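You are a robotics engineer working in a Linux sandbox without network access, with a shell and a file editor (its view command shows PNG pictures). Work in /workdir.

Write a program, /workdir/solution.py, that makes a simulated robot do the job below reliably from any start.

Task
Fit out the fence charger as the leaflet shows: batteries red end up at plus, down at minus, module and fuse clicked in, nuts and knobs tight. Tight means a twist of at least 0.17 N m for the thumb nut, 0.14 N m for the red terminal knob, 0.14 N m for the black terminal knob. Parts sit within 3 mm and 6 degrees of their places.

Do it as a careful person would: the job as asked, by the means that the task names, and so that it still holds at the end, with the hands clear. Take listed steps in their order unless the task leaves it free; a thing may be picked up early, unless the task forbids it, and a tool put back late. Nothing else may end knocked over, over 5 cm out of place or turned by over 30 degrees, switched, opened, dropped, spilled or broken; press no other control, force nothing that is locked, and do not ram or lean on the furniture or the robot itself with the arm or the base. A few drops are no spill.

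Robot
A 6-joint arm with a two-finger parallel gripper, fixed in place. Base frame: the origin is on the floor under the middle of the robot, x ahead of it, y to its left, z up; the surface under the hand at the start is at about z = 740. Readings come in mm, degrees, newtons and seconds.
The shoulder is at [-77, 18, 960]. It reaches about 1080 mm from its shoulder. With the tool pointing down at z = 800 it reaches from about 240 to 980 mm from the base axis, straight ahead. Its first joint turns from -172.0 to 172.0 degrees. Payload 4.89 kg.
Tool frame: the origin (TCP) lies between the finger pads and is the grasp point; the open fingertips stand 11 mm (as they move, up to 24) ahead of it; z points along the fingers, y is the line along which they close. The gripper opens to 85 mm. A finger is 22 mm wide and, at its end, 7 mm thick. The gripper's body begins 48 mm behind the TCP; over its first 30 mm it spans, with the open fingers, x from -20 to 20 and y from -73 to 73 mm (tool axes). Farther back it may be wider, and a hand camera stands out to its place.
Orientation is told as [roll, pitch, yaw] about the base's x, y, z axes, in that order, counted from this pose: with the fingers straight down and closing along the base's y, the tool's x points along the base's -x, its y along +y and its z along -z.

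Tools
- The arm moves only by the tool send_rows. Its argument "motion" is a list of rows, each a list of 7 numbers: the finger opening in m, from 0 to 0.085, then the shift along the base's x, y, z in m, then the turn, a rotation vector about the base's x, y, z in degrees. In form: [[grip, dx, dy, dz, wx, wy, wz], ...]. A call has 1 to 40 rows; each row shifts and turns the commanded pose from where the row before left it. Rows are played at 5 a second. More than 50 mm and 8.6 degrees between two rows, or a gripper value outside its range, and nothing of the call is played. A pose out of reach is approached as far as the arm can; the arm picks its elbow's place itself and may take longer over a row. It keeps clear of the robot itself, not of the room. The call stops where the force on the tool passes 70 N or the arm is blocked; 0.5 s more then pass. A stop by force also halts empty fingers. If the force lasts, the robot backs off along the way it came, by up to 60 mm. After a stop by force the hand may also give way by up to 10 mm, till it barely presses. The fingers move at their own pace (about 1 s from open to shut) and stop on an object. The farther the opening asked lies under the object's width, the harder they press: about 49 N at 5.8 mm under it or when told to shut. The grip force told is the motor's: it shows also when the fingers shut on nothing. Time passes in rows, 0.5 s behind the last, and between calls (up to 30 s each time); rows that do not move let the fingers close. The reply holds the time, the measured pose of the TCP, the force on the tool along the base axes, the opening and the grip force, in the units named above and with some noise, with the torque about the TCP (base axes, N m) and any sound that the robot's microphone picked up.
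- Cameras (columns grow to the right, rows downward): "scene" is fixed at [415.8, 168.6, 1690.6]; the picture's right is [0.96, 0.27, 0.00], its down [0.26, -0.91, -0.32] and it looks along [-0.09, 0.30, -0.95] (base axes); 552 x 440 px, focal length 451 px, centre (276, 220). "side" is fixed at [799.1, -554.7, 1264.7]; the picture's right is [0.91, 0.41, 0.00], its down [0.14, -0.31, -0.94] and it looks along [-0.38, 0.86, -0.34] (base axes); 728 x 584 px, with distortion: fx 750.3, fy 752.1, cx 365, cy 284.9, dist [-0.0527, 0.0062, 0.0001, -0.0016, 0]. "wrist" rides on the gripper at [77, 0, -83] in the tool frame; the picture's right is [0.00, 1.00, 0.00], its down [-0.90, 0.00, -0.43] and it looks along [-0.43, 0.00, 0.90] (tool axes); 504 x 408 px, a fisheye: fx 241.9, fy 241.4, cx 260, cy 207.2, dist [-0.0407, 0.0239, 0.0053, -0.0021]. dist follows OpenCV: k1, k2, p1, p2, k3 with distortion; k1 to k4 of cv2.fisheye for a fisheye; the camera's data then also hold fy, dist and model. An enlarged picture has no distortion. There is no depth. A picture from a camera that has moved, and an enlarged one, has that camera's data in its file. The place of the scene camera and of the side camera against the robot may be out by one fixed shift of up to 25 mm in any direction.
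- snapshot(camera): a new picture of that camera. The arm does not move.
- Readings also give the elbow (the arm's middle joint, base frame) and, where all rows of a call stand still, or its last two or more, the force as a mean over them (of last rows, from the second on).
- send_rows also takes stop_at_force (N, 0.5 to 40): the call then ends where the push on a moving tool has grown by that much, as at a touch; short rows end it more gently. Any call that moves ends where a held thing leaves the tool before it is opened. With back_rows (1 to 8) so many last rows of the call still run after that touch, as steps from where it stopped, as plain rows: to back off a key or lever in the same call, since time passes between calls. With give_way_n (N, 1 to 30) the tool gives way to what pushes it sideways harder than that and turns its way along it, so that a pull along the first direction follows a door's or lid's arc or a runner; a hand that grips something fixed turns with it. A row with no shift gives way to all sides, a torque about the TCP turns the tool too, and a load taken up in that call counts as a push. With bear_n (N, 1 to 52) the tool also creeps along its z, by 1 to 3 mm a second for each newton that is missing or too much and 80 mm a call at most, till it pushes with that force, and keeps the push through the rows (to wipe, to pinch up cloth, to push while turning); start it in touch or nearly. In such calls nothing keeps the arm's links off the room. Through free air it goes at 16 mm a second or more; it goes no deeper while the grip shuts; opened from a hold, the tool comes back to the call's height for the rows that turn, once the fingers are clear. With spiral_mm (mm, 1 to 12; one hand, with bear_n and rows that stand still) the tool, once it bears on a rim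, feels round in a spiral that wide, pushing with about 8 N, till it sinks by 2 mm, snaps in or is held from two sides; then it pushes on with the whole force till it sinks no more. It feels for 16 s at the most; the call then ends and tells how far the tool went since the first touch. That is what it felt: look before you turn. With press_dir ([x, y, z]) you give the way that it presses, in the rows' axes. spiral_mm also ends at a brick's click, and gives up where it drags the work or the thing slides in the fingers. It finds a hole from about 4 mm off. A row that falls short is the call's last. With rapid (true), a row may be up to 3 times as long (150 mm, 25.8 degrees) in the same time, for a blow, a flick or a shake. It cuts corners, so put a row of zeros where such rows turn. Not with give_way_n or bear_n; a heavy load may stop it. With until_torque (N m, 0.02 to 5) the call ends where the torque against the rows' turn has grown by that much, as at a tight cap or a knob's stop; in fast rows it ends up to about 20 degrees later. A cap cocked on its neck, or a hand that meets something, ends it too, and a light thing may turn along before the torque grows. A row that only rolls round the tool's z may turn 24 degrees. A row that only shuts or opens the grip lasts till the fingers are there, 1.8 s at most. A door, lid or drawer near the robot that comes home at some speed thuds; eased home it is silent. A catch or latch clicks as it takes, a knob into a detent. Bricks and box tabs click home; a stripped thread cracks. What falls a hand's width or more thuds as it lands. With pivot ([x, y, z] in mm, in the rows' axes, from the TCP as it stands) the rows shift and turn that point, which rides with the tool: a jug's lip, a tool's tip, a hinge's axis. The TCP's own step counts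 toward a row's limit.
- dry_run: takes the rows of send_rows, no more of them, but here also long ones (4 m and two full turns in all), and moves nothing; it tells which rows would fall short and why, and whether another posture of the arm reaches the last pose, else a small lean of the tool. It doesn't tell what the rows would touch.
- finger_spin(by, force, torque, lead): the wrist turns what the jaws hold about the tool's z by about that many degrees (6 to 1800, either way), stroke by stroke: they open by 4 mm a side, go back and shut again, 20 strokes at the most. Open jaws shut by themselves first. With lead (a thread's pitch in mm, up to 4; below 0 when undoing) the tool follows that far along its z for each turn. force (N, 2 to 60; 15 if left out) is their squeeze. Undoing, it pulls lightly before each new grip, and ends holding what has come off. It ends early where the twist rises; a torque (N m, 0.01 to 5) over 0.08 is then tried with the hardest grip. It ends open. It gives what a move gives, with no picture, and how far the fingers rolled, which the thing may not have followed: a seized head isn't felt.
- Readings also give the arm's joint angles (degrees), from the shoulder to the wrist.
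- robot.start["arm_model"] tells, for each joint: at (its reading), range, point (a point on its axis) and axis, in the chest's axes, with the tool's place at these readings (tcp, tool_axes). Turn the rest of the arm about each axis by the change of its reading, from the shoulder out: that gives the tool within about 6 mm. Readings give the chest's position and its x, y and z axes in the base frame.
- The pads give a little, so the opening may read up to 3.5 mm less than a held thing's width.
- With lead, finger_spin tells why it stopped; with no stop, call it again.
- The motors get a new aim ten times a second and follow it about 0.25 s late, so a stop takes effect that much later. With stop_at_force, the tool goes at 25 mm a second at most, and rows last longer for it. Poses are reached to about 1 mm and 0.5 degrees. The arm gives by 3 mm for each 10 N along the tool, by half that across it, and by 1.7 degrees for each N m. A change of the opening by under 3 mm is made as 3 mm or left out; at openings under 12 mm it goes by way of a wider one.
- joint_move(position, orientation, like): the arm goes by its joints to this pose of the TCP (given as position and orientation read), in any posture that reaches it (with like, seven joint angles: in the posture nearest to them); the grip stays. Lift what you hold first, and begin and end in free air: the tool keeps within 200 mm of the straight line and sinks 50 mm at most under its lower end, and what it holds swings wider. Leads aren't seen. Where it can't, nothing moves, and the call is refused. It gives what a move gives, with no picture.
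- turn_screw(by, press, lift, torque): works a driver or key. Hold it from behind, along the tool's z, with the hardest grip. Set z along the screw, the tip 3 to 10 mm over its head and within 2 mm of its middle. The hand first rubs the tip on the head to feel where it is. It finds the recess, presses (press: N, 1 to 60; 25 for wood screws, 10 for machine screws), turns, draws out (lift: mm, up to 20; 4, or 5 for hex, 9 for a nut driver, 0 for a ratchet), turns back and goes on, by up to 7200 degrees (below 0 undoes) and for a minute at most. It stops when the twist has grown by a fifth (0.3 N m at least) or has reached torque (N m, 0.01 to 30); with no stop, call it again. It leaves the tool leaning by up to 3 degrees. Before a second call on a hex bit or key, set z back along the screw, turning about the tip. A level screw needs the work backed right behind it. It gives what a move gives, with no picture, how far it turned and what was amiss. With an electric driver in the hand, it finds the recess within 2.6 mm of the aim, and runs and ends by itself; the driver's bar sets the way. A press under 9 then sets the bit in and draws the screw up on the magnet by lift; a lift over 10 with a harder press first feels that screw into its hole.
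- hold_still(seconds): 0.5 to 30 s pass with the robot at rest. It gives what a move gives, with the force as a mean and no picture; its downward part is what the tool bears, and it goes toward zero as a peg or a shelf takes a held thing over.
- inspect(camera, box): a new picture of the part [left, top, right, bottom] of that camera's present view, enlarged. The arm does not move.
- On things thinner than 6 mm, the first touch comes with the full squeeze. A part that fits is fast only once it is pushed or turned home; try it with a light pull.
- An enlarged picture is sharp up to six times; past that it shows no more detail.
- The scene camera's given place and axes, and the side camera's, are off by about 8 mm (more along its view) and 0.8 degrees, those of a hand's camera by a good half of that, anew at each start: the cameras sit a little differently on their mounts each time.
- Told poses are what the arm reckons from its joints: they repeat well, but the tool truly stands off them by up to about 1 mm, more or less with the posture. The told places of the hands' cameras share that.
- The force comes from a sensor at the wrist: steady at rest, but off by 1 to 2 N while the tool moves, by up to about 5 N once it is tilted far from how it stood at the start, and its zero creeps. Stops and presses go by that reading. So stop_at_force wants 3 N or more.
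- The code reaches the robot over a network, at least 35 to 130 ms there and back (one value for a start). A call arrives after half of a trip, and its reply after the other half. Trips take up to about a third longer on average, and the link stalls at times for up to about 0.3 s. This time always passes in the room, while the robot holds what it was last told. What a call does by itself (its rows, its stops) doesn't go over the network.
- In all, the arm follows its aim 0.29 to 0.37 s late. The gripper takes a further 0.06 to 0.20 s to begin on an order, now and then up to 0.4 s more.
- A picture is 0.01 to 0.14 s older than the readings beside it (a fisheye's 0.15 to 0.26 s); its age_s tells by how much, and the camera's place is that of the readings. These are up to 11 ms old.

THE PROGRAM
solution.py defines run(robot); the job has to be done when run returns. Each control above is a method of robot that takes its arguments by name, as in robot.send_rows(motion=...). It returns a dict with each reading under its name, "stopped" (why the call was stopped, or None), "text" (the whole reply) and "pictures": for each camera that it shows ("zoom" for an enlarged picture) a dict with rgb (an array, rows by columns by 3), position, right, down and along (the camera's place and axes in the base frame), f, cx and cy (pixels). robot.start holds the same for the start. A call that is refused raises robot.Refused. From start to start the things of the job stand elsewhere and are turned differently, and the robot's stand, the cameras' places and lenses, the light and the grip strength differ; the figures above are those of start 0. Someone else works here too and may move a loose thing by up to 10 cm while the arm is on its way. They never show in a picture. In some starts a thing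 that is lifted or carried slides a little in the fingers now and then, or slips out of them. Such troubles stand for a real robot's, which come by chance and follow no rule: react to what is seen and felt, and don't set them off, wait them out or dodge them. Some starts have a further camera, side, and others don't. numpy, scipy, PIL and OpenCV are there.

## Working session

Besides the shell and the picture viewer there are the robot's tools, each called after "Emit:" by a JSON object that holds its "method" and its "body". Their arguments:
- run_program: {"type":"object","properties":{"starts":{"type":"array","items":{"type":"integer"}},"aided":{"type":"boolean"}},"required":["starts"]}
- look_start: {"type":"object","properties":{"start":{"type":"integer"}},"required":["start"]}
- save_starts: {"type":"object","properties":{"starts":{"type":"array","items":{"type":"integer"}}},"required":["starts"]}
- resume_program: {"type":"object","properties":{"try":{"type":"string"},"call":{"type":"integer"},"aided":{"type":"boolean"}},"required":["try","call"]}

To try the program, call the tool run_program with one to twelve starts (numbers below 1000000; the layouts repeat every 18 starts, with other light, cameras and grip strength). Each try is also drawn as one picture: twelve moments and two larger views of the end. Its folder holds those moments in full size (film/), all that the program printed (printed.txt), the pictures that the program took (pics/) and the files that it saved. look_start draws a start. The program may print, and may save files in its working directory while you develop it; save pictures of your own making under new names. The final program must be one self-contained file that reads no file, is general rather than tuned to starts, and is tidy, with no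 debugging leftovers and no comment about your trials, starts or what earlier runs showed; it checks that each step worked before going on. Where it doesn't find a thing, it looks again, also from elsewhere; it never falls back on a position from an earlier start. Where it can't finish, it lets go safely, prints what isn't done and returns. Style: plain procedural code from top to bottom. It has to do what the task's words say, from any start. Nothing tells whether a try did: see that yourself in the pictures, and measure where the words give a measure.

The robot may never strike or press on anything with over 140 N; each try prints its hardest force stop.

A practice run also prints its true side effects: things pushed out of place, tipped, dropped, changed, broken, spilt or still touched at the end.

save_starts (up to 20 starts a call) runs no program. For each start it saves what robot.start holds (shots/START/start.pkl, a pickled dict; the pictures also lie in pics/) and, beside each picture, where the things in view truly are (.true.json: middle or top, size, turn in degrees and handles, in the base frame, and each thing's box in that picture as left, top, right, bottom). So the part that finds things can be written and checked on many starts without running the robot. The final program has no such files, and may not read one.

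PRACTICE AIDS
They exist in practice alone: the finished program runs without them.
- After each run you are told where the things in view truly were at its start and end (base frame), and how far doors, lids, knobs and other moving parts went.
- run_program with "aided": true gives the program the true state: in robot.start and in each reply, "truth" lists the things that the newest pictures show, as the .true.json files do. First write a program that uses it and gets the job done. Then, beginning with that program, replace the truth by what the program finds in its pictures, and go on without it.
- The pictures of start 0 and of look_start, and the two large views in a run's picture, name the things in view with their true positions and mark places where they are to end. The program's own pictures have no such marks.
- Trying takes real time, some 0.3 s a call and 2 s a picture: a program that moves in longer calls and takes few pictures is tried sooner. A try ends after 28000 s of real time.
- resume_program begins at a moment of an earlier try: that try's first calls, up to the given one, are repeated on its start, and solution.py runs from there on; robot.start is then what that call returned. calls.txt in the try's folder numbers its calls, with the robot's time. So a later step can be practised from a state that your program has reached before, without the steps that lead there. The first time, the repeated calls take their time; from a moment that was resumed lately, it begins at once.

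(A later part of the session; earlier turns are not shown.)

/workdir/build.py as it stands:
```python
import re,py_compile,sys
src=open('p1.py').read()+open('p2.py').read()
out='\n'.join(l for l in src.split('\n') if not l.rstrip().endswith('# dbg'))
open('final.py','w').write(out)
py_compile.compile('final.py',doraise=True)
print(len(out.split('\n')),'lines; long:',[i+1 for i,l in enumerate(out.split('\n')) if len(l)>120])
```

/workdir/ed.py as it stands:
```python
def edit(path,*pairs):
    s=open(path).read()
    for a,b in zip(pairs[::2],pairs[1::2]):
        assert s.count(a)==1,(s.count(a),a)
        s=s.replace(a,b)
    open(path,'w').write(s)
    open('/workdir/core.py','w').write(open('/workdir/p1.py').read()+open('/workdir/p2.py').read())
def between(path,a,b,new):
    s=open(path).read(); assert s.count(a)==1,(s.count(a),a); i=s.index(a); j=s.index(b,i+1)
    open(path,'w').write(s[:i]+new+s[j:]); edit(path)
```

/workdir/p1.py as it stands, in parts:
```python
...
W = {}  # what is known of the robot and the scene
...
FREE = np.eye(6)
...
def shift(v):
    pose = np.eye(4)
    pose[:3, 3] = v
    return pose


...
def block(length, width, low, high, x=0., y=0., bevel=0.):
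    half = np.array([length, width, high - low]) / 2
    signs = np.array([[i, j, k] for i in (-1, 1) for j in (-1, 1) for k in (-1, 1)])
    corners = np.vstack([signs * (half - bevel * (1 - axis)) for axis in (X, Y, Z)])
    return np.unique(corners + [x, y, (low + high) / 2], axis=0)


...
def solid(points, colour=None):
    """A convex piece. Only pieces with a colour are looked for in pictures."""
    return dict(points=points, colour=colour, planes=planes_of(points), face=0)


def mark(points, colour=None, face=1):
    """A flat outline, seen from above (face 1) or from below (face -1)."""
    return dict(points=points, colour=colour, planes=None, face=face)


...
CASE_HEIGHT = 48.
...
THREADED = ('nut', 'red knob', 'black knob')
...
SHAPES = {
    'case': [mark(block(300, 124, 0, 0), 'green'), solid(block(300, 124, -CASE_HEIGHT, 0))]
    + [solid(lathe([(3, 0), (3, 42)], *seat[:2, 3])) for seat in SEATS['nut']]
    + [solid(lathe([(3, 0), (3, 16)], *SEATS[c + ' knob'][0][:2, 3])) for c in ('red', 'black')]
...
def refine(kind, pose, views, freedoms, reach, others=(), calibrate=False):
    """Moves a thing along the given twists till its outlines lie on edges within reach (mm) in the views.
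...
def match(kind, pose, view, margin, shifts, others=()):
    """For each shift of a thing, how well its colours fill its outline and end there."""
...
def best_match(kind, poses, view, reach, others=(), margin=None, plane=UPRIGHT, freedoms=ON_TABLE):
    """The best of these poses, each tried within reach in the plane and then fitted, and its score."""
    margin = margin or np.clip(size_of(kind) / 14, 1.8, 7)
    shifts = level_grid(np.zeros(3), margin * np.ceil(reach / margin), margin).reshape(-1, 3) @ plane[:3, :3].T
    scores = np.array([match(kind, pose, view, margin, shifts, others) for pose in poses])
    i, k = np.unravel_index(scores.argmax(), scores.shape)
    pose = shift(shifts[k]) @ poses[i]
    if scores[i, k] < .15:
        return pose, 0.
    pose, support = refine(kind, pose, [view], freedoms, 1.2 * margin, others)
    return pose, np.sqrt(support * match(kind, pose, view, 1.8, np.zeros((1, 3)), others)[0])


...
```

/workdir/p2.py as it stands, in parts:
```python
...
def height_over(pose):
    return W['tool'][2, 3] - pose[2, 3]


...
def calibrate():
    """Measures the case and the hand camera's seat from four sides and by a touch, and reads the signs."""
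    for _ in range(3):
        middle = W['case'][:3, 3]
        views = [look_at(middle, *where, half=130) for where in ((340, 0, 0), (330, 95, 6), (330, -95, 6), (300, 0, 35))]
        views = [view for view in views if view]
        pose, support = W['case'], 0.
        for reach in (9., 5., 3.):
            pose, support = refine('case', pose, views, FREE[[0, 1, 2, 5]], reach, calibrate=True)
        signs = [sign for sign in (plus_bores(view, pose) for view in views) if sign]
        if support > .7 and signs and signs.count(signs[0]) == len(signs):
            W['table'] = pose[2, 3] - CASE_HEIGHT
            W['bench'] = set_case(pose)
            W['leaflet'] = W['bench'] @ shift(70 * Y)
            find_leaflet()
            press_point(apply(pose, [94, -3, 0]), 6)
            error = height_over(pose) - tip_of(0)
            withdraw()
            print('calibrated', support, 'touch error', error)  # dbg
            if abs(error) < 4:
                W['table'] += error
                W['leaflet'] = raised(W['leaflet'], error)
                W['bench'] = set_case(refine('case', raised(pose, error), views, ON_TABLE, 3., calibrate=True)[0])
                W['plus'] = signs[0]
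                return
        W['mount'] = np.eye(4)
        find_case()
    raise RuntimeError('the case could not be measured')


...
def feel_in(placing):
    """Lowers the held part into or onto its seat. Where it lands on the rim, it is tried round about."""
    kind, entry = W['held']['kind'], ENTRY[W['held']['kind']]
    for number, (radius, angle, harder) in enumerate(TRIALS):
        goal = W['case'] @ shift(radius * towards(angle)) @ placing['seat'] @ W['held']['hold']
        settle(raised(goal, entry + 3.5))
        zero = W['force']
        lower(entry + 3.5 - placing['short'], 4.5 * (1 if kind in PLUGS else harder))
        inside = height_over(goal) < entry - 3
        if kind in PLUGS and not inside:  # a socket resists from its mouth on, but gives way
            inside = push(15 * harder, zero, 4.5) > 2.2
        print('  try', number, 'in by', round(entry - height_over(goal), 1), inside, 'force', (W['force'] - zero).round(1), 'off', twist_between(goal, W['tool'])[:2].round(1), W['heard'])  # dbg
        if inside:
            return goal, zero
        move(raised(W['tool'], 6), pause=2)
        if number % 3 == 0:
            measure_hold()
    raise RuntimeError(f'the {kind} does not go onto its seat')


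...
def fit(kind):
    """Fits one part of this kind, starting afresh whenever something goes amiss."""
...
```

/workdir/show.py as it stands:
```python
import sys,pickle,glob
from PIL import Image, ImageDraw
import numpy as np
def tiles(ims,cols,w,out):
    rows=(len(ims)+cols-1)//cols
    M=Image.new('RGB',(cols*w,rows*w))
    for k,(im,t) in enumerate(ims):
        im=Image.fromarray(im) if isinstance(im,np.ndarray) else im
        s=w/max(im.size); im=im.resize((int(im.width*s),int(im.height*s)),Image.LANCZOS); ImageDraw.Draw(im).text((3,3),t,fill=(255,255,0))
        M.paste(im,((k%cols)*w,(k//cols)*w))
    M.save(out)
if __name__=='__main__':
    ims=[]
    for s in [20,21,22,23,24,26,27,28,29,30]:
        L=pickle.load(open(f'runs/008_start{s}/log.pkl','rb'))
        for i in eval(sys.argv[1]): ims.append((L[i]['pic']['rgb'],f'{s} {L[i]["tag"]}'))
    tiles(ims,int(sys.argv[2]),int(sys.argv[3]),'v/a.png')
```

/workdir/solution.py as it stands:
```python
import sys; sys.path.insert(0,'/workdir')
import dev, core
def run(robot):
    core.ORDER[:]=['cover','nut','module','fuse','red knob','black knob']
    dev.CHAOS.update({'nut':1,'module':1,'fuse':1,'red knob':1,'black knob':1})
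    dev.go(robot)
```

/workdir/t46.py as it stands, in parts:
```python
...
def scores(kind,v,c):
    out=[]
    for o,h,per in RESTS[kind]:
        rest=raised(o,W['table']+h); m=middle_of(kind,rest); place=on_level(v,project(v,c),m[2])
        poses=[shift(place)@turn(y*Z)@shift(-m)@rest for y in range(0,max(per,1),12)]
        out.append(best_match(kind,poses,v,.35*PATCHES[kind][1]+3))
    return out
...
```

```bash
cd /workdir; grep -h calibrated runs/01[035]_*/log.txt | awk '{printf "%.2f/%.2f ", $4, $7}'; echo; for s in 2 5 9 14 17 7; do echo == $s; grep -v "push\|stroke\|tighten\|  case\|hold" runs/015_start$s/log.txt | cut -c1-170 | sed -n 3,60p; done | head -230
```

```text
0.90/0.92 0.90/1.12 0.87/1.17 0.86/1.42 0.90/-0.16 0.89/0.37 0.88/0.87 0.90/0.32 0.88/0.91 0.89/0.65 0.91/0.77 0.90/0.76 0.83/0.60 0.88/1.18 0.86/-0.09 0.84/0.47 0.85/1.55 0.89/0.83 0.85/-0.04 0.84/-0.13 0.85/0.18 0.85/1.39 0.88/-0.79 0.88/-0.12 0.85/-0.00 0.87/0.49 
== 2
25 45s == fit ('cover',)
27 51s cover at [571. 414. 752.] 1.0 grip 14 30 0.2 lean 0 rest False
29 54s   close look [ 0.1 -0.   0.   0.   0.  -0. ] 0.99
38 68s   gripped cover gap 14.0 force [-0.2 -0.1  0.3] touched False
47 86s   try 0 in by 18.4 True force [-0.4 -0.3  1.5] off [0.6 0.4] 
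50 90s   seen cover height 0.5 score 0.89
50 90s fitted cover
50 90s == fit ('nut',)
52 93s nut at [216. 484. 748.] 0.89 grip 24 40 0.0 lean 0 rest False
54 96s   close look [0.1 0.3 0.  0.  0.  0.7] 0.88
61 108s   gripped nut gap 22.8 force [-0.2 -0.   0.1] touched False
64 110s CHAOS drop nut 2 6
65 114s Trying again: the nut slipped out of the fingers.
70 121s nut at [129. 691. 748.] 0.86 grip 24 40 0.0 lean 0 rest False
72 124s   close look [-0.2  0.6  0.   0.   0.  -1.4] 0.88
81 138s   gripped nut gap 24.4 force [-0.7  0.4  0.4] touched False
90 151s   try 0 in by 2.8 False force [ 1.9  3.2 -1.9] off [0.3 0. ] 
96 158s   try 1 in by 1.4 False force [-0.8 -0.2  0.5] off [0.2 0.6] 
101 164s   try 2 in by 1.4 False force [1.4 1.8 1.4] off [0.5 1. ] 
106 171s   try 3 in by 0.2 False force [-0.1  0.   0.3] off [-0.2 -0.3] 
112 179s   try 4 in by 9.9 True force [ 0.3 -0.7 -0.4] off [ 0.8 -0.3] 
156 272s   screwed nut 2145
158 273s   seen nut height -0.3 score 0.9
158 273s fitted nut
158 273s == fit ('module',)
160 277s module at [532. 565. 774.] 0.98 grip 44 60 0.0 lean 0 rest False
162 280s   close look [-0.   0.3  0.   0.   0.  -0. ] 0.83
166 288s   gripped module gap 44.0 force [-0.4  0.2  0.7] touched False
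169 291s CHAOS drop module 1 5
170 294s Trying again: the module slipped out of the fingers.
185 318s Trying again: there is no room to grip the module.
189 324s Trying again: there is no room to grip the module.
193 331s Trying again: there is no room to grip the module.
197 337s Trying again: there is no room to grip the module.
201 344s Trying again: there is no room to grip the module.
205 350s Trying again: there is no room to grip the module.
209 356s Trying again: there is no room to grip the module.
209 356s Stopped: the module could not be fitted.
211 360s Not done: module, fuse, red knob, black knob
== 5
24 42s == fit ('cover',)
26 48s cover at [ 454. -177.  753.] 1.0 grip 14 30 0.0 lean 0 rest False
28 51s   close look [ 0.2  0.6  0.   0.   0.  -0.1] 0.96
34 60s   gripped cover gap 14.0 force [-0.6  0.2  0.3] touched False
44 77s   try 0 in by 18.2 True force [-0.1 -0.2  1.3] off [ 0.3 -0.4] 
47 80s   seen cover height 0.8 score 0.87
47 80s fitted cover
47 80s == fit ('nut',)
49 84s nut at [397. 304. 748.] 0.91 grip 24 40 0.0 lean 0 rest False
51 87s   close look [-0.5  0.2  0.   0.   0.   1.6] 0.87
60 100s   gripped nut gap 23.6 force [-0.6 -0.2  0.6] touched False
63 102s CHAOS drop nut 9 13
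64 107s Trying again: the nut slipped out of the fingers.
68 112s nut at [449. 327. 748.] 0.86 grip 24 40 0.0 lean 0 rest False
70 115s   close look [-0.5 -0.   0.   0.   0.  -0.3] 0.86
79 128s   gripped nut gap 24.0 force [-0.2  0.7 -0.3] touched False
87 139s   try 0 in by 9.5 True force [-0.3  0.2 -0.9] off [ 0.2 -0.1] 
137 241s   screwed nut 2169
139 243s   seen nut height -0.4 score 0.91
139 243s fitted nut
139 243s == fit ('module',)
141 247s module at [670. -62. 754.] 0.86 grip 44 60 0.5 lean 0 rest True
143 252s   close look [-0.3 -0.2  0.  -0.   0.   0.1] 0.66
150 263s   gripped module gap 44.0 force [-0.3  0.3  0.2] touched False
153 265s CHAOS drop module 22 26
154 273s Trying again: the module slipped out of the fingers.
163 288s module at [459. 382. 761.] 0.69 grip 30 46 2.2 lean 45 rest False
165 292s   close look [-0.5  0.6  0.   0.   0.  -0.4] 0.79
169 299s   gripped module gap 30.0 force [-0.6  1.9  0.7] touched False
176 311s   try 0 in by 9.4 True force [ 0.1 -0.1 -0.3] off [0.1 0.9] 
194 334s   seen module height 8.1 score 0.53
214 363s   pressed module 9.7 
214 363s Trying again: the module stands 10 mm over its seat.
217 366s   seen module height -11.4 score 0.64
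237 395s   pressed module 10.6 
237 395s Trying again: the module stands 11 mm over its seat.
240 398s   seen module height -11.6 score 0.81
260 427s   pressed module 10.4 
260 427s Trying again: the module stands 10 mm over its seat.
263 429s   seen module height -13.3 score 0.83
281 456s   pressed module 10.5 
281 456s Trying again: the module stands 11 mm over its seat.
284 458s   seen module height -14.0 score 0.84
302 486s   pressed module 10.5 
302 486s Trying again: the module stands 10 mm over its seat.
305 488s   seen module height -14.6 score 0.84
325 517s   pressed module 10.4 
325 517s Trying again: the module stands 10 mm over its seat.
328 519s   seen module height -14.8 score 0.7
348 549s   pressed module 10.2 
348 549s Trying again: the module stands 10 mm over its seat.
348 549s Stopped: the module could not be fitted.
350 551s Not done: module, fuse, red knob, black knob
== 9
25 43s == fit ('cover',)
27 49s cover at [748. 306. 753.] 1.0 grip 14 30 0.2 lean 0 rest False
29 52s   close look [ 0.3 -0.2  0.   0.   0.   0. ] 0.98
37 64s   gripped cover gap 14.1 force [ 0.2 -0.7  0. ] touched False
47 81s   try 0 in by 2.1 False force [ 0.6 -0.1  0.3] off [-0.4  0.1] 
53 88s   try 1 in by 1.4 False force [-1.2  0.4  1.3] off [-1.  -0.1] 
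58 96s   try 2 in by 18.8 True force [0.  0.5 1.9] off [-0.3  0.6] 
61 100s   seen cover height -0.5 score 0.84
61 100s fitted cover
61 100s == fit ('nut',)
63 103s nut at [315. 550. 749.] 0.88 grip 24 40 0.0 lean 0 rest False
65 106s   close look [-0.   0.5  0.   0.   0.  -0.3] 0.9
73 118s   gripped nut gap 22.4 force [ 0.7  0.2 -0.2] touched False
76 121s CHAOS drop nut 0 4
77 125s Trying again: the nut slipped out of the fingers.
82 131s nut at [467. 510. 749.] 0.89 grip 24 40 0.0 lean 0 rest False
84 134s   close look [ 0.3  0.2  0.   0.   0.  -1.5] 0.89
93 148s   gripped nut gap 24.4 force [ 1.1 -0.7 -0. ] touched False
102 160s   try 0 in by 9.8 True force [ 0.4 -0.6 -0.2] off [-0.6  0.2] 
144 253s   screwed nut 2147
146 255s   seen nut height 0.3 score 0.9
146 255s fitted nut
146 255s == fit ('module',)
148 260s module at [671. 618. 755.] 0.88 grip 44 52 2.4 lean 0 rest True
150 266s   close look [ 0.   3.4  0.  -0.  -0.  -0. ] 0.0
150 266s Trying again: the module is no longer where it was.
157 276s module at [651. 688. 755.] 0.86 grip 44 60 1.7 lean 35 rest True
159 282s   close look [-2.4  0.9  0.  -0.  -0.   0.2] 0.49
163 290s   gripped module gap 44.0 force [ 0.8 -1.6  1.9] touched False
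166 293s CHAOS drop module 15 19
167 299s Trying again: the module slipped out of the fingers.
173 308s module at [449. 515. 755.] 0.88 grip 44 60 1.9 lean 35 rest False
175 312s   close look [ 0.4 -0.6  0.   0.  -0.   0.1] 0.96
179 320s   gripped module gap 44.0 force [ 0.9 -1.8  1. ] touched False
195 346s   try 0 in by 5.7 True force [0.4 0.5 3. ] off [0.2 0.4] 
207 363s fitted module
207 363s == fit ('fuse',)
209 365s fuse at [786. 537. 745.] 0.97 grip 29 45 0.0 lean 35 rest True
211 368s   close look [-0.   0.4  0.   0.   0.  -0.1] 0.64
218 379s   gripped fuse gap 28.8 force [ 1.7 -1.5  1. ] touched False
221 382s CHAOS drop fuse 12 16
222 387s Trying again: the fuse slipped out of the fingers.
234 406s Trying again: there is no room to grip the fuse.
238 411s Trying again: there is no room to grip the fuse.
242 416s Trying again: there is no room to grip the fuse.
246 421s Trying again: there is no room to grip the fuse.
250 426s Trying again: there is no room to grip the fuse.
254 431s Trying again: there is no room to grip the fuse.
258 435s Trying again: there is no room to grip the fuse.
258 435s Stopped: the fuse could not be fitted.
260 438s Not done: fuse, red knob, black knob
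== 14
24 43s == fit ('cover',)
26 49s cover at [708. 535. 754.] 1.0 grip 14 30 0.2 lean 0 rest False
28 52s   close look [ 0.  -0.2  0.   0.   0.  -0.1] 0.98
37 66s   gripped cover gap 14.0 force [0.2 0.7 0.4] touched False
45 84s   try 0 in by 18.6 True force [-0.2 -0.1  0.8] off [-0.2  0.2] 
48 87s   seen cover height 0.1 score 0.89
48 87s fitted cover
48 87s == fit ('nut',)
50 90s nut at [145. 578. 750.] 0.89 grip 24 40 0.0 lean 0 rest False
52 93s   close look [-0.2  0.4  0.   0.   0.  -0.9] 0.87
56 101s   gripped nut gap 22.3 force [0.2 0.2 1.4] touched False
59 104s CHAOS drop nut 5 9
60 108s Trying again: the nut slipped out of the fingers.
65 114s nut at [198. 569. 750.] 0.86 grip 24 40 0.0 lean 0 rest False
67 118s   close look [ 0.3  0.1  0.   0.   0.  -0.5] 0.88
71 126s   gripped nut gap 24.1 force [0.5 0.5 1.8] touched False
74 130s Trying again: the nut slipped out of the fingers.
79 136s nut at [188. 695. 750.] 0.91 grip 24 40 0.0 lean 0 rest False
81 140s   close look [-0.5  0.   0.   0.   0.   3. ] 0.89
90 154s   gripped nut gap 24.5 force [0.1 0.6 0.3] touched False
99 167s   try 0 in by 9.7 True force [-0.1  0.  -0.5] off [-0.3 -0.2] 
139 259s   screwed nut 2174
141 261s   seen nut height 0.8 score 0.92
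141 261s fitted nut
141 261s == fit ('module',)
143 263s module at [530. 568. 776.] 0.8 grip 44 60 0.0 lean 0 rest False
145 266s   close look [0.3 0.5 0.  0.  0.  0.1] 0.69
153 279s   gripped module gap 43.9 force [0.4 0.6 0.7] touched False
155 282s Trying again: the module slipped out of the fingers.
170 306s module at [483. 510. 776.] 0.52 grip 44 60 0.1 lean 0 rest False
172 309s   close look [-1.2  0.   0.   0.   0.   1.7] 0.36
181 322s   gripped module gap 43.9 force [0.3 0.7 1.6] touched False
184 325s CHAOS drop module 1 5
185 328s Trying again: the module slipped out of the fingers.
194 344s module at [475. 548. 756.] 0.62 grip 44 60 3.1 lean 0 rest True
196 346s   close look [ 2.8  2.3  0.  -0.  -0.  -7.8] 0.31
196 346s Trying again: the module is no longer where it was.
201 354s module at [468. 546. 763.] 0.56 grip 30 46 3.2 lean 55 rest False
203 358s   close look [ 1.   9.7  0.  -0.   0.  -0.3] 0.42
205 361s Trying again: something is in the way of the fingers at the module.
210 368s module at [476. 547. 756.] 0.58 grip 44 60 3.8 lean 0 rest True
212 374s   close look [ -7.3 -10.6   0.   -0.    0.   -2. ] 0.32
212 374s Trying again: the module is no longer where it was.
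217 384s module at [475. 548. 756.] 0.51 grip 48.0 64.0 5.3 lean 0 rest True
219 389s   close look [ 9.1 -8.5  0.   0.  -0.  -0. ] 0.38
228 403s   gripped module gap 47.9 force [0.5 0.3 0.8] touched False
230 405s Trying again: the module slipped out of the fingers.
237 416s module at [449. 569. 763.] 0.58 grip 30 46 2.0 lean 35 rest False
239 421s   close look [ -3.6 -11.    0.    0.   -0.   16.4] 0.23
239 421s Trying again: the module is no longer where it was.
244 428s module at [449. 569. 763.] 0.57 grip 30 46 2.2 lean 45 rest False
246 433s   close look [ 2.6 -3.8  0.  -0.  -0.  -5.6] 0.33
246 433s Trying again: the module is no longer where it was.
246 433s Stopped: the module could not be fitted.
249 440s Not done: module, fuse, red knob, black knob
== 17
25 43s == fit ('cover',)
27 49s cover at [ 695. -211.  754.] 1.0 grip 14 30 0.2 lean 0 rest False
29 52s   close look [ 0.8  0.   0.   0.   0.  -0. ] 0.98
34 61s   gripped cover gap 14.1 force [-0.4  0.4  1.1] touched False
42 78s   try 0 in by 18.0 True force [-0.7 -0.7  1.2] off [-0.1  0.3] 
45 81s   seen cover height 0.5 score 0.87
45 81s fitted cover
45 81s == fit ('nut',)
47 84s nut at [405. 211. 750.] 0.84 grip 24 40 0.0 lean 0 rest False
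49 87s   close look [ 0.1  0.4  0.   0.   0.  -1.6] 0.86
53 95s   gripped nut gap 24.4 force [-0.5 -0.   1. ] touched False
56 98s CHAOS drop nut 3 7
57 102s Trying again: the nut slipped out of the fingers.
62 108s nut at [477. 312. 750.] 0.87 grip 24 40 0.0 lean 0 rest False
64 112s   close look [0.4 0.4 0.  0.  0.  3.5] 0.86
68 120s   gripped nut gap 15.2 force [-0.3  0.6  0.1] touched False
74 129s nut at [507. 174. 750.] 0.87 grip 24 40 0.0 lean 0 rest False
76 132s   close look [-0.8 -0.2  0.   0.   0.   3. ] 0.74
76 132s Trying again: the nut lies another way than it seemed.
81 139s nut at [425. 331. 750.] 0.89 grip 24 40 0.0 lean 0 rest False
83 142s   close look [0.4 0.4 0.  0.  0.  1.1] 0.87
87 150s   gripped nut gap 22.9 force [ 0.1 -0.2  1.1] touched False
100 169s   try 0 in by 0.2 False force [ 0.  -0.4 -0.2] off [-0.   0.3] 
106 176s   try 1 in by 0.3 False force [ 0.5 -0.3  0.7] off [ 0.1 -0.5] 
109 180s   try 2 in by 0.4 False force [-0.3 -0.7  0.8] off [0.1 0.1] 
112 184s   try 3 in by 0.4 False force [1.  0.7 0.7] off [ 0.3 -0.4] 
118 191s   try 4 in by 0.3 False force [-0.5  0.3  0.7] off [ 0.7 -0.2] 
```

```bash
cd /workdir; for f in runs/0{08,10,13}_*/log.txt; do echo "$f $(grep -c slipped $f) $(grep slipped $f | sed 's/.*again: the //; s/ slipped.*//' | tr '\n' ',') | $(grep -c 'Trying' $f) | $(tail -1 $f | cut -c1-90)"; done
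```

```text
runs/008_*/log.txt   |  | 
runs/010_start1/log.txt 0  | 8 | 330 645s not done: ['battery', 'cover', 'nut', 'nut', 'module', 'fuse', 'red knob', 'black
runs/010_start10/log.txt 0  | 8 | 279 564s not done: ['battery', 'battery', 'battery', 'cover', 'nut', 'nut', 'module', 'fus
runs/010_start11/log.txt 0  | 9 | 1272 1992s not done: ['module', 'fuse', 'red knob', 'black knob']
runs/010_start15/log.txt 0  | 2 | 683 1122s not done: ['fuse', 'red knob', 'black knob']
runs/010_start2/log.txt 0  | 8 | 229 478s not done: ['battery', 'battery', 'battery', 'battery', 'battery', 'battery', 'cov
runs/010_start3/log.txt 0  | 1 | 525 926s not done: ['fuse', 'red knob', 'black knob']
runs/010_start4/log.txt 0  | 10 | 444 736s not done: ['nut', 'nut', 'module', 'fuse', 'red knob', 'black knob']
runs/010_start5/log.txt 0  | 5 | 170 295s not done: ['battery', 'battery', 'battery', 'cover', 'nut', 'nut', 'module', 'fus
runs/010_start6/log.txt 0  | 12 | 312 587s not done: ['nut', 'nut', 'module', 'fuse', 'red knob', 'black knob']
runs/010_start7/log.txt 0  | 8 | 260 489s not done: ['battery', 'battery', 'battery', 'battery', 'cover', 'nut', 'nut', 'mo
runs/010_start8/log.txt 0  | 5 | 675 1247s not done: ['black knob']
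runs/010_start9/log.txt 0  | 13 | 761 1430s not done: ['module', 'fuse', 'red knob', 'black knob']
runs/013_start12/log.txt 0  | 0 | 529 967s Done: the fence charger is fitted out.
runs/013_start13/log.txt 0  | 1 | 551 1024s Done: the fence charger is fitted out.
runs/013_start14/log.txt 0  | 8 | 911 1502s Not done: fuse, red knob, black knob
runs/013_start16/log.txt 0  | 0 | 501 970s Done: the fence charger is fitted out.
runs/013_start17/log.txt 0  | 1 | 563 1006s Done: the fence charger is fitted out.
runs/013_start38/log.txt 0  | 1 | 538 1040s Done: the fence charger is fitted out.
runs/013_start39/log.txt 0  | 0 | 541 1004s Done: the fence charger is fitted out.
runs/013_start43/log.txt 1 red knob, | 8 | 628 1189s Not done: red knob, black knobgrep: runs/008_*/log.txt: No such file or directory
grep: runs/008_*/log.txt: No such file or directory
grep: runs/008_*/log.txt: No such file or directory
tail: cannot open 'runs/008_*/log.txt' for reading: No such file or directory
```

```bash
cd /workdir; cat > e1.py <<'EOF'
from ed import *
edit('p1.py',"""    'case': [mark(block(300, 124, 0, 0), 'green'), solid(block(300, 124, -CASE_HEIGHT, 0))]
""","""    'case': [solid(block(300, 124, -CASE_HEIGHT, 0), 'green')]
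""",
"""    pose = shift(shifts[k]) @ poses[i]
    if scores[i, k] < .15:
        return pose, 0.
    pose, support = refine(kind, pose, [view], freedoms, 1.2 * margin, others)
    return pose, np.sqrt(support * match(kind, pose, view, 1.8, np.zeros((1, 3)), others)[0])
""","""    starts = [shift(shifts[k]) @ poses[i]] + list(poses) * int(len(poses) == 1 and shifts[k].any())
    if scores[i, k] < .15:
        return starts[0], 0.
    fits = [refine(kind, pose, [view], freedoms, 1.2 * margin, others) for pose in starts]
    return max(((pose, np.sqrt(support * match(kind, pose, view, 1.8, np.zeros((1, 3)), others)[0]))
                for pose, support in fits), key=lambda fit: fit[1])
""")
edit('p2.py',"""        pose, support = W['case'], 0.
        for reach in (9., 5., 3.):
            pose, support = refine('case', pose, views, FREE[[0, 1, 2, 5]], reach, calibrate=True)
""","""        for offset in (0 * X, 7 * X, -7 * X, 7 * Y, -7 * Y):
            pose, W['mount'] = W['case'] @ shift(offset), np.eye(4)
            for reach in (9., 5., 3.):
                pose, support = refine('case', pose, views, FREE[[0, 1, 2, 5]], reach, calibrate=True)
            if support > .78:
                break
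""",
"            if abs(error) < 4:","            if abs(error) < 5:",
"        inside = height_over(goal) < entry - 3\n","        inside = height_over(goal) < entry - (6 if kind in THREADED else 3)\n")
EOF
python e1.py; python dbg.py 420 015_start7:405,407,421 015_start5:163,165,194 015_start2:185 015_start9:234 015_start14:170,196,203,244
```

```text
(no output)
```

View /workdir/v/a.png

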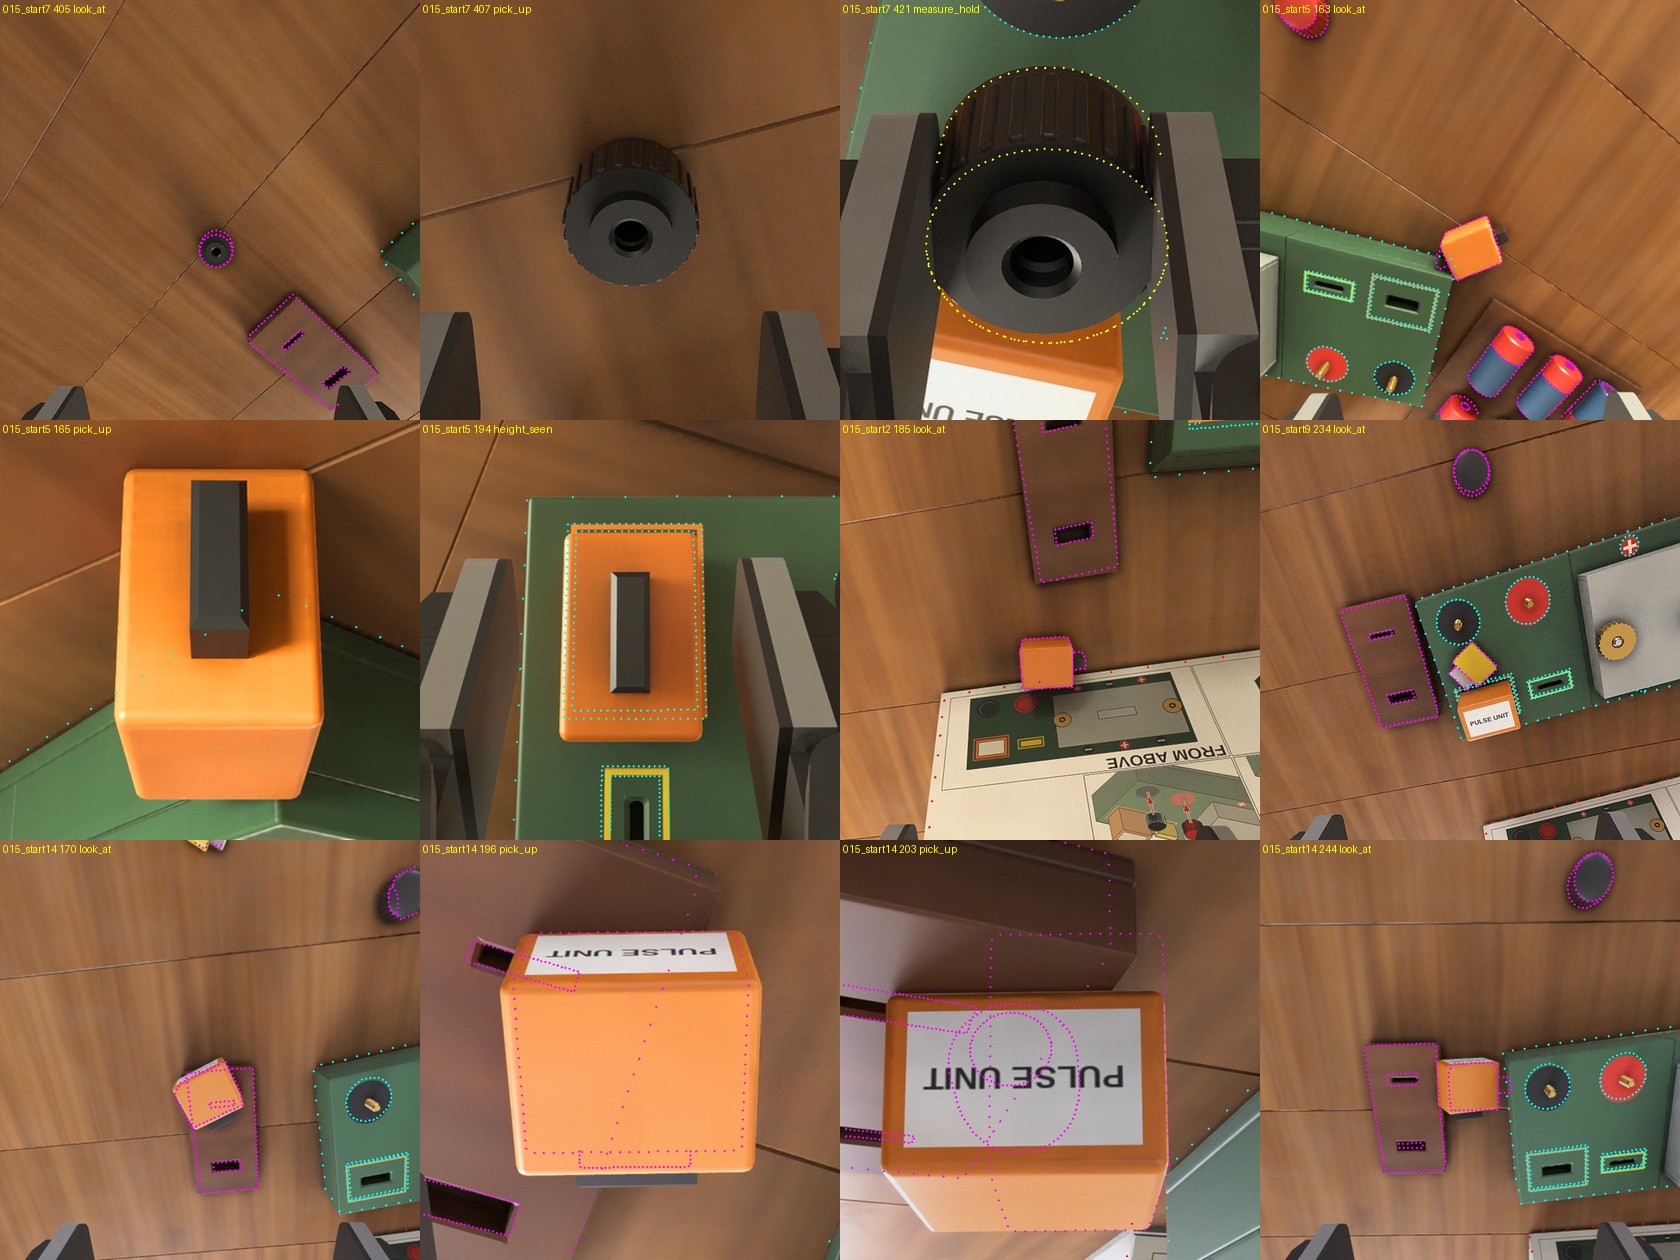

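```bash
cd /workdir; python build.py; cp final.py solution.py
```

```text
1582 lines; long: [899, 998, 1005, 1091, 1554]
```

Emit:
{"method": "run_program", "body": {"starts": [108,109,110,111]}}

```text
start 108: the program ran to its end; ended at 966 s after 539 calls; force stops 0; side effects: none; picture: runs/016_start108/film.png
truly, at the start (base frame, mm): fence charger case middle [393.0, 506.0, 785.0], turned -46.0 degrees; battery middle [114.0, 713.0, 762.0], turned -45.0 degrees; battery middle [153.0, 672.0, 762.0], turned -45.0 degrees; battery middle [192.0, 633.0, 762.0], turned -45.0 degrees; battery middle [179.0, 778.0, 762.0], turned -45.0 degrees; battery middle [219.0, 738.0, 762.0], turned -45.0 degrees; battery middle [257.0, 698.0, 762.0], turned -45.0 degrees; battery cover middle [456.0, 234.0, 761.0], turned 145.0 degrees; thumb nut middle [149.0, 567.0, 747.0], turned -100.0 degrees; thumb nut middle [215.0, 529.0, 747.0], turned -35.0 degrees; red terminal knob middle [231.0, 434.0, 751.0], turned 68.0 degrees; black terminal knob middle [319.0, 424.0, 751.0], turned 8.0 degrees; pulse module middle [548.0, 535.0, 755.0], turned 50.0 degrees; blade fuse middle [523.0, 346.0, 762.0], turned -45.0 degrees; leaflet middle [607.0, 714.0, 873.0], turned -43.0 degrees
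truly, at the end (base frame, mm): fence charger case middle [392.0, 506.0, 785.0], turned -46.0 degrees; battery middle [335.0, 600.0, 779.0], turned -168.0 degrees; battery middle [368.0, 566.0, 779.0], turned 180.0 degrees; battery middle [301.0, 567.0, 779.0], turned 146.0 degrees; battery middle [400.0, 532.0, 779.0], turned 176.0 degrees; battery middle [334.0, 533.0, 779.0], turned -169.0 degrees; battery middle [367.0, 499.0, 779.0], turned 135.0 degrees; battery cover middle [352.0, 549.0, 809.0], turned -46.0 degrees; thumb nut middle [403.0, 494.0, 821.0], turned -132.0 degrees; thumb nut middle [298.0, 604.0, 821.0], turned -53.0 degrees; red terminal knob middle [411.0, 432.0, 799.0], turned 68.0 degrees; black terminal knob middle [450.0, 392.0, 799.0], turned -7.0 degrees; pulse module middle [497.0, 444.0, 802.0], turned 134.0 degrees; blade fuse middle [458.0, 484.0, 794.0], turned -46.0 degrees; leaflet middle [607.0, 714.0, 873.0], turned -43.0 degrees
Done: the fence charger is fitted out.

start 109: the program ran to its end; ended at 1156 s after 593 calls; force stops 0; side effects: none; picture: runs/016_start109/film.png
truly, at the start (base frame, mm): fence charger case middle [282.0, 615.0, 785.0], turned 122.0 degrees; battery middle [8.0, 819.0, 762.0], turned -45.0 degrees; battery middle [47.0, 778.0, 762.0], turned -45.0 degrees; battery middle [86.0, 739.0, 762.0], turned -45.0 degrees; battery middle [73.0, 884.0, 762.0], turned -45.0 degrees; battery middle [113.0, 844.0, 762.0], turned -45.0 degrees; battery middle [151.0, 804.0, 762.0], turned -45.0 degrees; battery cover middle [579.0, 353.0, 761.0], turned -98.0 degrees; thumb nut middle [151.0, 488.0, 747.0], turned -83.0 degrees; thumb nut middle [182.0, 451.0, 747.0],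 turned -44.0 degrees; red terminal knob middle [239.0, 457.0, 751.0], turned 20.0 degrees; black terminal knob middle [342.0, 404.0, 751.0], turned -21.0 degrees; pulse module middle [504.0, 562.0, 755.0], turned -136.0 degrees; blade fuse middle [422.0, 383.0, 744.0], turned 56.0 degrees
truly, at the end (base frame, mm): fence charger case middle [282.0, 614.0, 785.0], turned 122.0 degrees; battery middle [269.0, 590.0, 779.0], turned 152.0 degrees; battery middle [359.0, 535.0, 779.0], turned 173.0 degrees; battery middle [309.0, 616.0, 779.0], turned 176.0 degrees; battery middle [334.0, 576.0, 779.0], turned 164.0 degrees; battery middle [318.0, 511.0, 779.0], turned 135.0 degrees; battery middle [293.0, 551.0, 779.0], turned 171.0 degrees; battery cover middle [315.0, 563.0, 809.0], turned -58.0 degrees; thumb nut middle [274.0, 628.0, 821.0], turned -103.0 degrees; thumb nut middle [354.0, 499.0, 821.0], turned -101.0 degrees; red terminal knob middle [279.0, 690.0, 799.0], turned 37.0 degrees; black terminal knob middle [250.0, 738.0, 799.0], turned -1.0 degrees; pulse module middle [193.0, 696.0, 802.0], turned 122.0 degrees; blade fuse middle [222.0, 650.0, 794.0], turned 122.0 degrees; leaflet middle [490.0, 811.0, 873.0], turned -39.0 degrees
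Trying again: the fingers did not get hold of the cover.
Done: the fence charger is fitted out.

start 110: the program ran to its end; ended at 1015 s after 549 calls; force stops 0; side effects: none; picture: runs/016_start110/film.png
truly, at the start (base frame, mm): fence charger case middle [325.0, 657.0, 785.0], turned -49.0 degrees; battery middle [79.0, 890.0, 762.0], turned -45.0 degrees; battery middle [117.0, 849.0, 762.0], turned -45.0 degrees; battery middle [157.0, 809.0, 762.0], turned -45.0 degrees; battery middle [144.0, 955.0, 762.0], turned -45.0 degrees; battery middle [184.0, 915.0, 762.0], turned -45.0 degrees; battery middle [222.0, 874.0, 762.0], turned -45.0 degrees; battery cover middle [570.0, 415.0, 761.0], turned -120.0 degrees; thumb nut middle [127.0, 691.0, 747.0], turned -65.0 degrees; thumb nut middle [215.0, 484.0, 747.0], turned -95.0 degrees; red terminal knob middle [214.0, 567.0, 751.0], turned 139.0 degrees; black terminal knob middle [304.0, 492.0, 751.0], turned -48.0 degrees; pulse module middle [530.0, 566.0, 770.0], turned -45.0 degrees; blade fuse middle [431.0, 482.0, 744.0], turned -123.0 degrees
truly, at the end (base frame, mm): fence charger case middle [326.0, 656.0, 785.0], turned -50.0 degrees; battery middle [335.0, 681.0, 779.0], turned 169.0 degrees; battery middle [238.0, 722.0, 779.0], turned 162.0 degrees; battery middle [305.0, 718.0, 779.0], turned 143.0 degrees; battery middle [274.0, 752.0, 779.0], turned -112.0 degrees; battery middle [268.0, 686.0, 779.0], turned 159.0 degrees; battery middle [300.0, 651.0, 779.0], turned 138.0 degrees; battery cover middle [287.0, 702.0, 809.0], turned -49.0 degrees; thumb nut middle [237.0, 760.0, 821.0], turned -86.0 degrees; thumb nut middle [336.0, 644.0, 821.0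], turned -117.0 degrees; red terminal knob middle [339.0, 581.0, 799.0], turned 134.0 degrees; black terminal knob middle [376.0, 539.0, 799.0], turned -53.0 degrees; pulse module middle [426.0, 588.0, 802.0], turned -49.0 degrees; blade fuse middle [390.0, 630.0, 794.0], turned -49.0 degrees; leaflet middle [610.0, 768.0, 873.0], turned -45.0 degrees
Done: the fence charger is fitted out.

start 111: the program ran to its end; ended at 1086 s after 583 calls; force stops 0; side effects: none; picture: runs/016_start111/film.png
truly, at the start (base frame, mm): fence charger case middle [397.0, 645.0, 785.0], turned -39.0 degrees; battery middle [79.0, 819.0, 762.0], turned -45.0 degrees; battery middle [117.0, 778.0, 762.0], turned -45.0 degrees; battery middle [157.0, 739.0, 762.0], turned -45.0 degrees; battery middle [144.0, 884.0, 762.0], turned -45.0 degrees; battery middle [183.0, 844.0, 762.0], turned -45.0 degrees; battery middle [222.0, 804.0, 762.0], turned -45.0 degrees; battery cover middle [632.0, 340.0, 761.0], turned -14.0 degrees; thumb nut middle [217.0, 653.0, 747.0], turned 94.0 degrees; thumb nut middle [256.0, 609.0, 747.0], turned -117.0 degrees; red terminal knob middle [261.0, 537.0, 751.0], turned -159.0 degrees; black terminal knob middle [393.0, 471.0, 751.0], turned 37.0 degrees; pulse module middle [530.0, 495.0, 770.0], turned -45.0 degrees; blade fuse middle [395.0, 386.0, 744.0], turned -169.0 degrees; tree spindle middle [739.0, 173.0, 854.0], turned -45.0 degrees; pillar middle [817.0, 301.0, 834.0], turned -45.0 degrees
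truly, at the end (base frame, mm): fence charger case middle [396.0, 645.0, 785.0], turned -39.0 degrees; battery middle [327.0, 731.0, 779.0], turned -143.0 degrees; battery middle [298.0, 692.0, 779.0], turned 150.0 degrees; battery middle [364.0, 701.0, 779.0], turned 156.0 degrees; battery middle [334.0, 663.0, 779.0], turned -162.0 degrees; battery middle [401.0, 671.0, 779.0], turned -174.0 degrees; battery middle [371.0, 635.0, 779.0], turned 133.0 degrees; battery cover middle [350.0, 682.0, 809.0], turned 141.0 degrees; thumb nut middle [290.0, 730.0, 821.0], turned 83.0 degrees; thumb nut middle [409.0, 635.0, 821.0], turned -142.0 degrees; red terminal knob middle [424.0, 574.0, 799.0], turned -170.0 degrees; black terminal knob middle [468.0, 539.0, 799.0], turned 27.0 degrees; pulse module middle [508.0, 596.0, 802.0], turned -39.0 degrees; blade fuse middle [465.0, 631.0, 794.0], turned -39.0 degrees; leaflet middle [539.0, 791.0, 873.0], turned -44.0 degrees
Done: the fence charger is fitted out.
```

View /workdir/runs/016_start109/film.png

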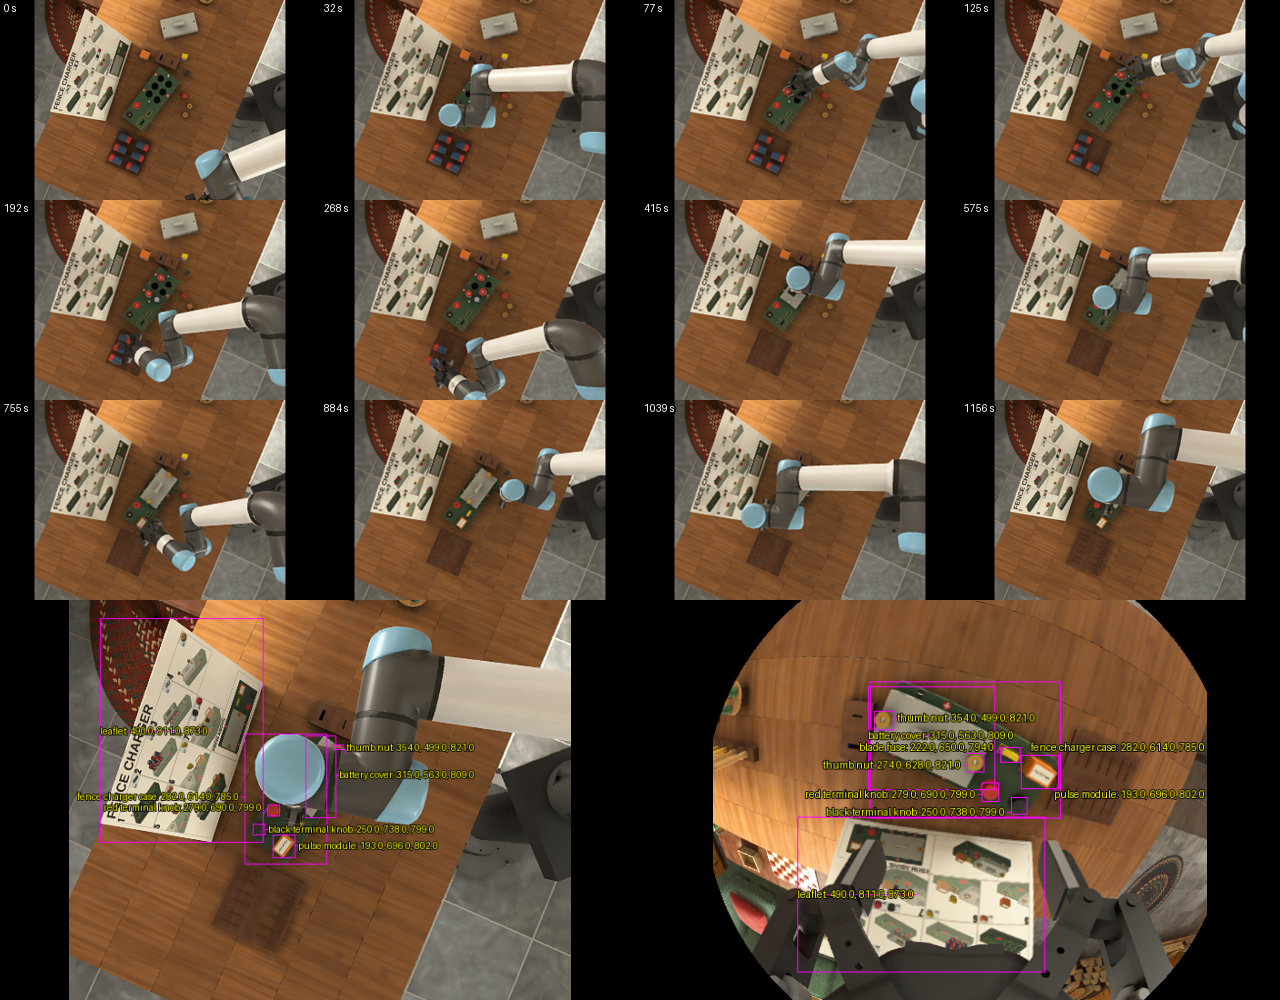

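```bash
cd /workdir; cp final.py final_v1.py; ls runs/016_start109 runs/016_start109/film; grep -i "torque\|snap\|crack\|thud" runs/016_start109/calls.txt | head -20; sed -n 1,3p runs/016_start109/calls.txt; cat runs/016_start109/printed.txt
```

```text
runs/016_start109:
calls.txt
film
film.png
pics
printed.txt
solution.py

runs/016_start109/film:
00_0s.png
01_32s.png
02_77s.png
03_125s.png
04_192s.png
05_268s.png
06_415s.png
07_575s.png
08_755s.png
09_884s.png
10_1039s.png
11_1156s.png
1 0.1 s snapshot
1 0.1 s snapshot
2 3.5 s send_rows
3 3.6 s inspect
Trying again: the fingers did not get hold of the cover.
Done: the fence charger is fitted out.
```

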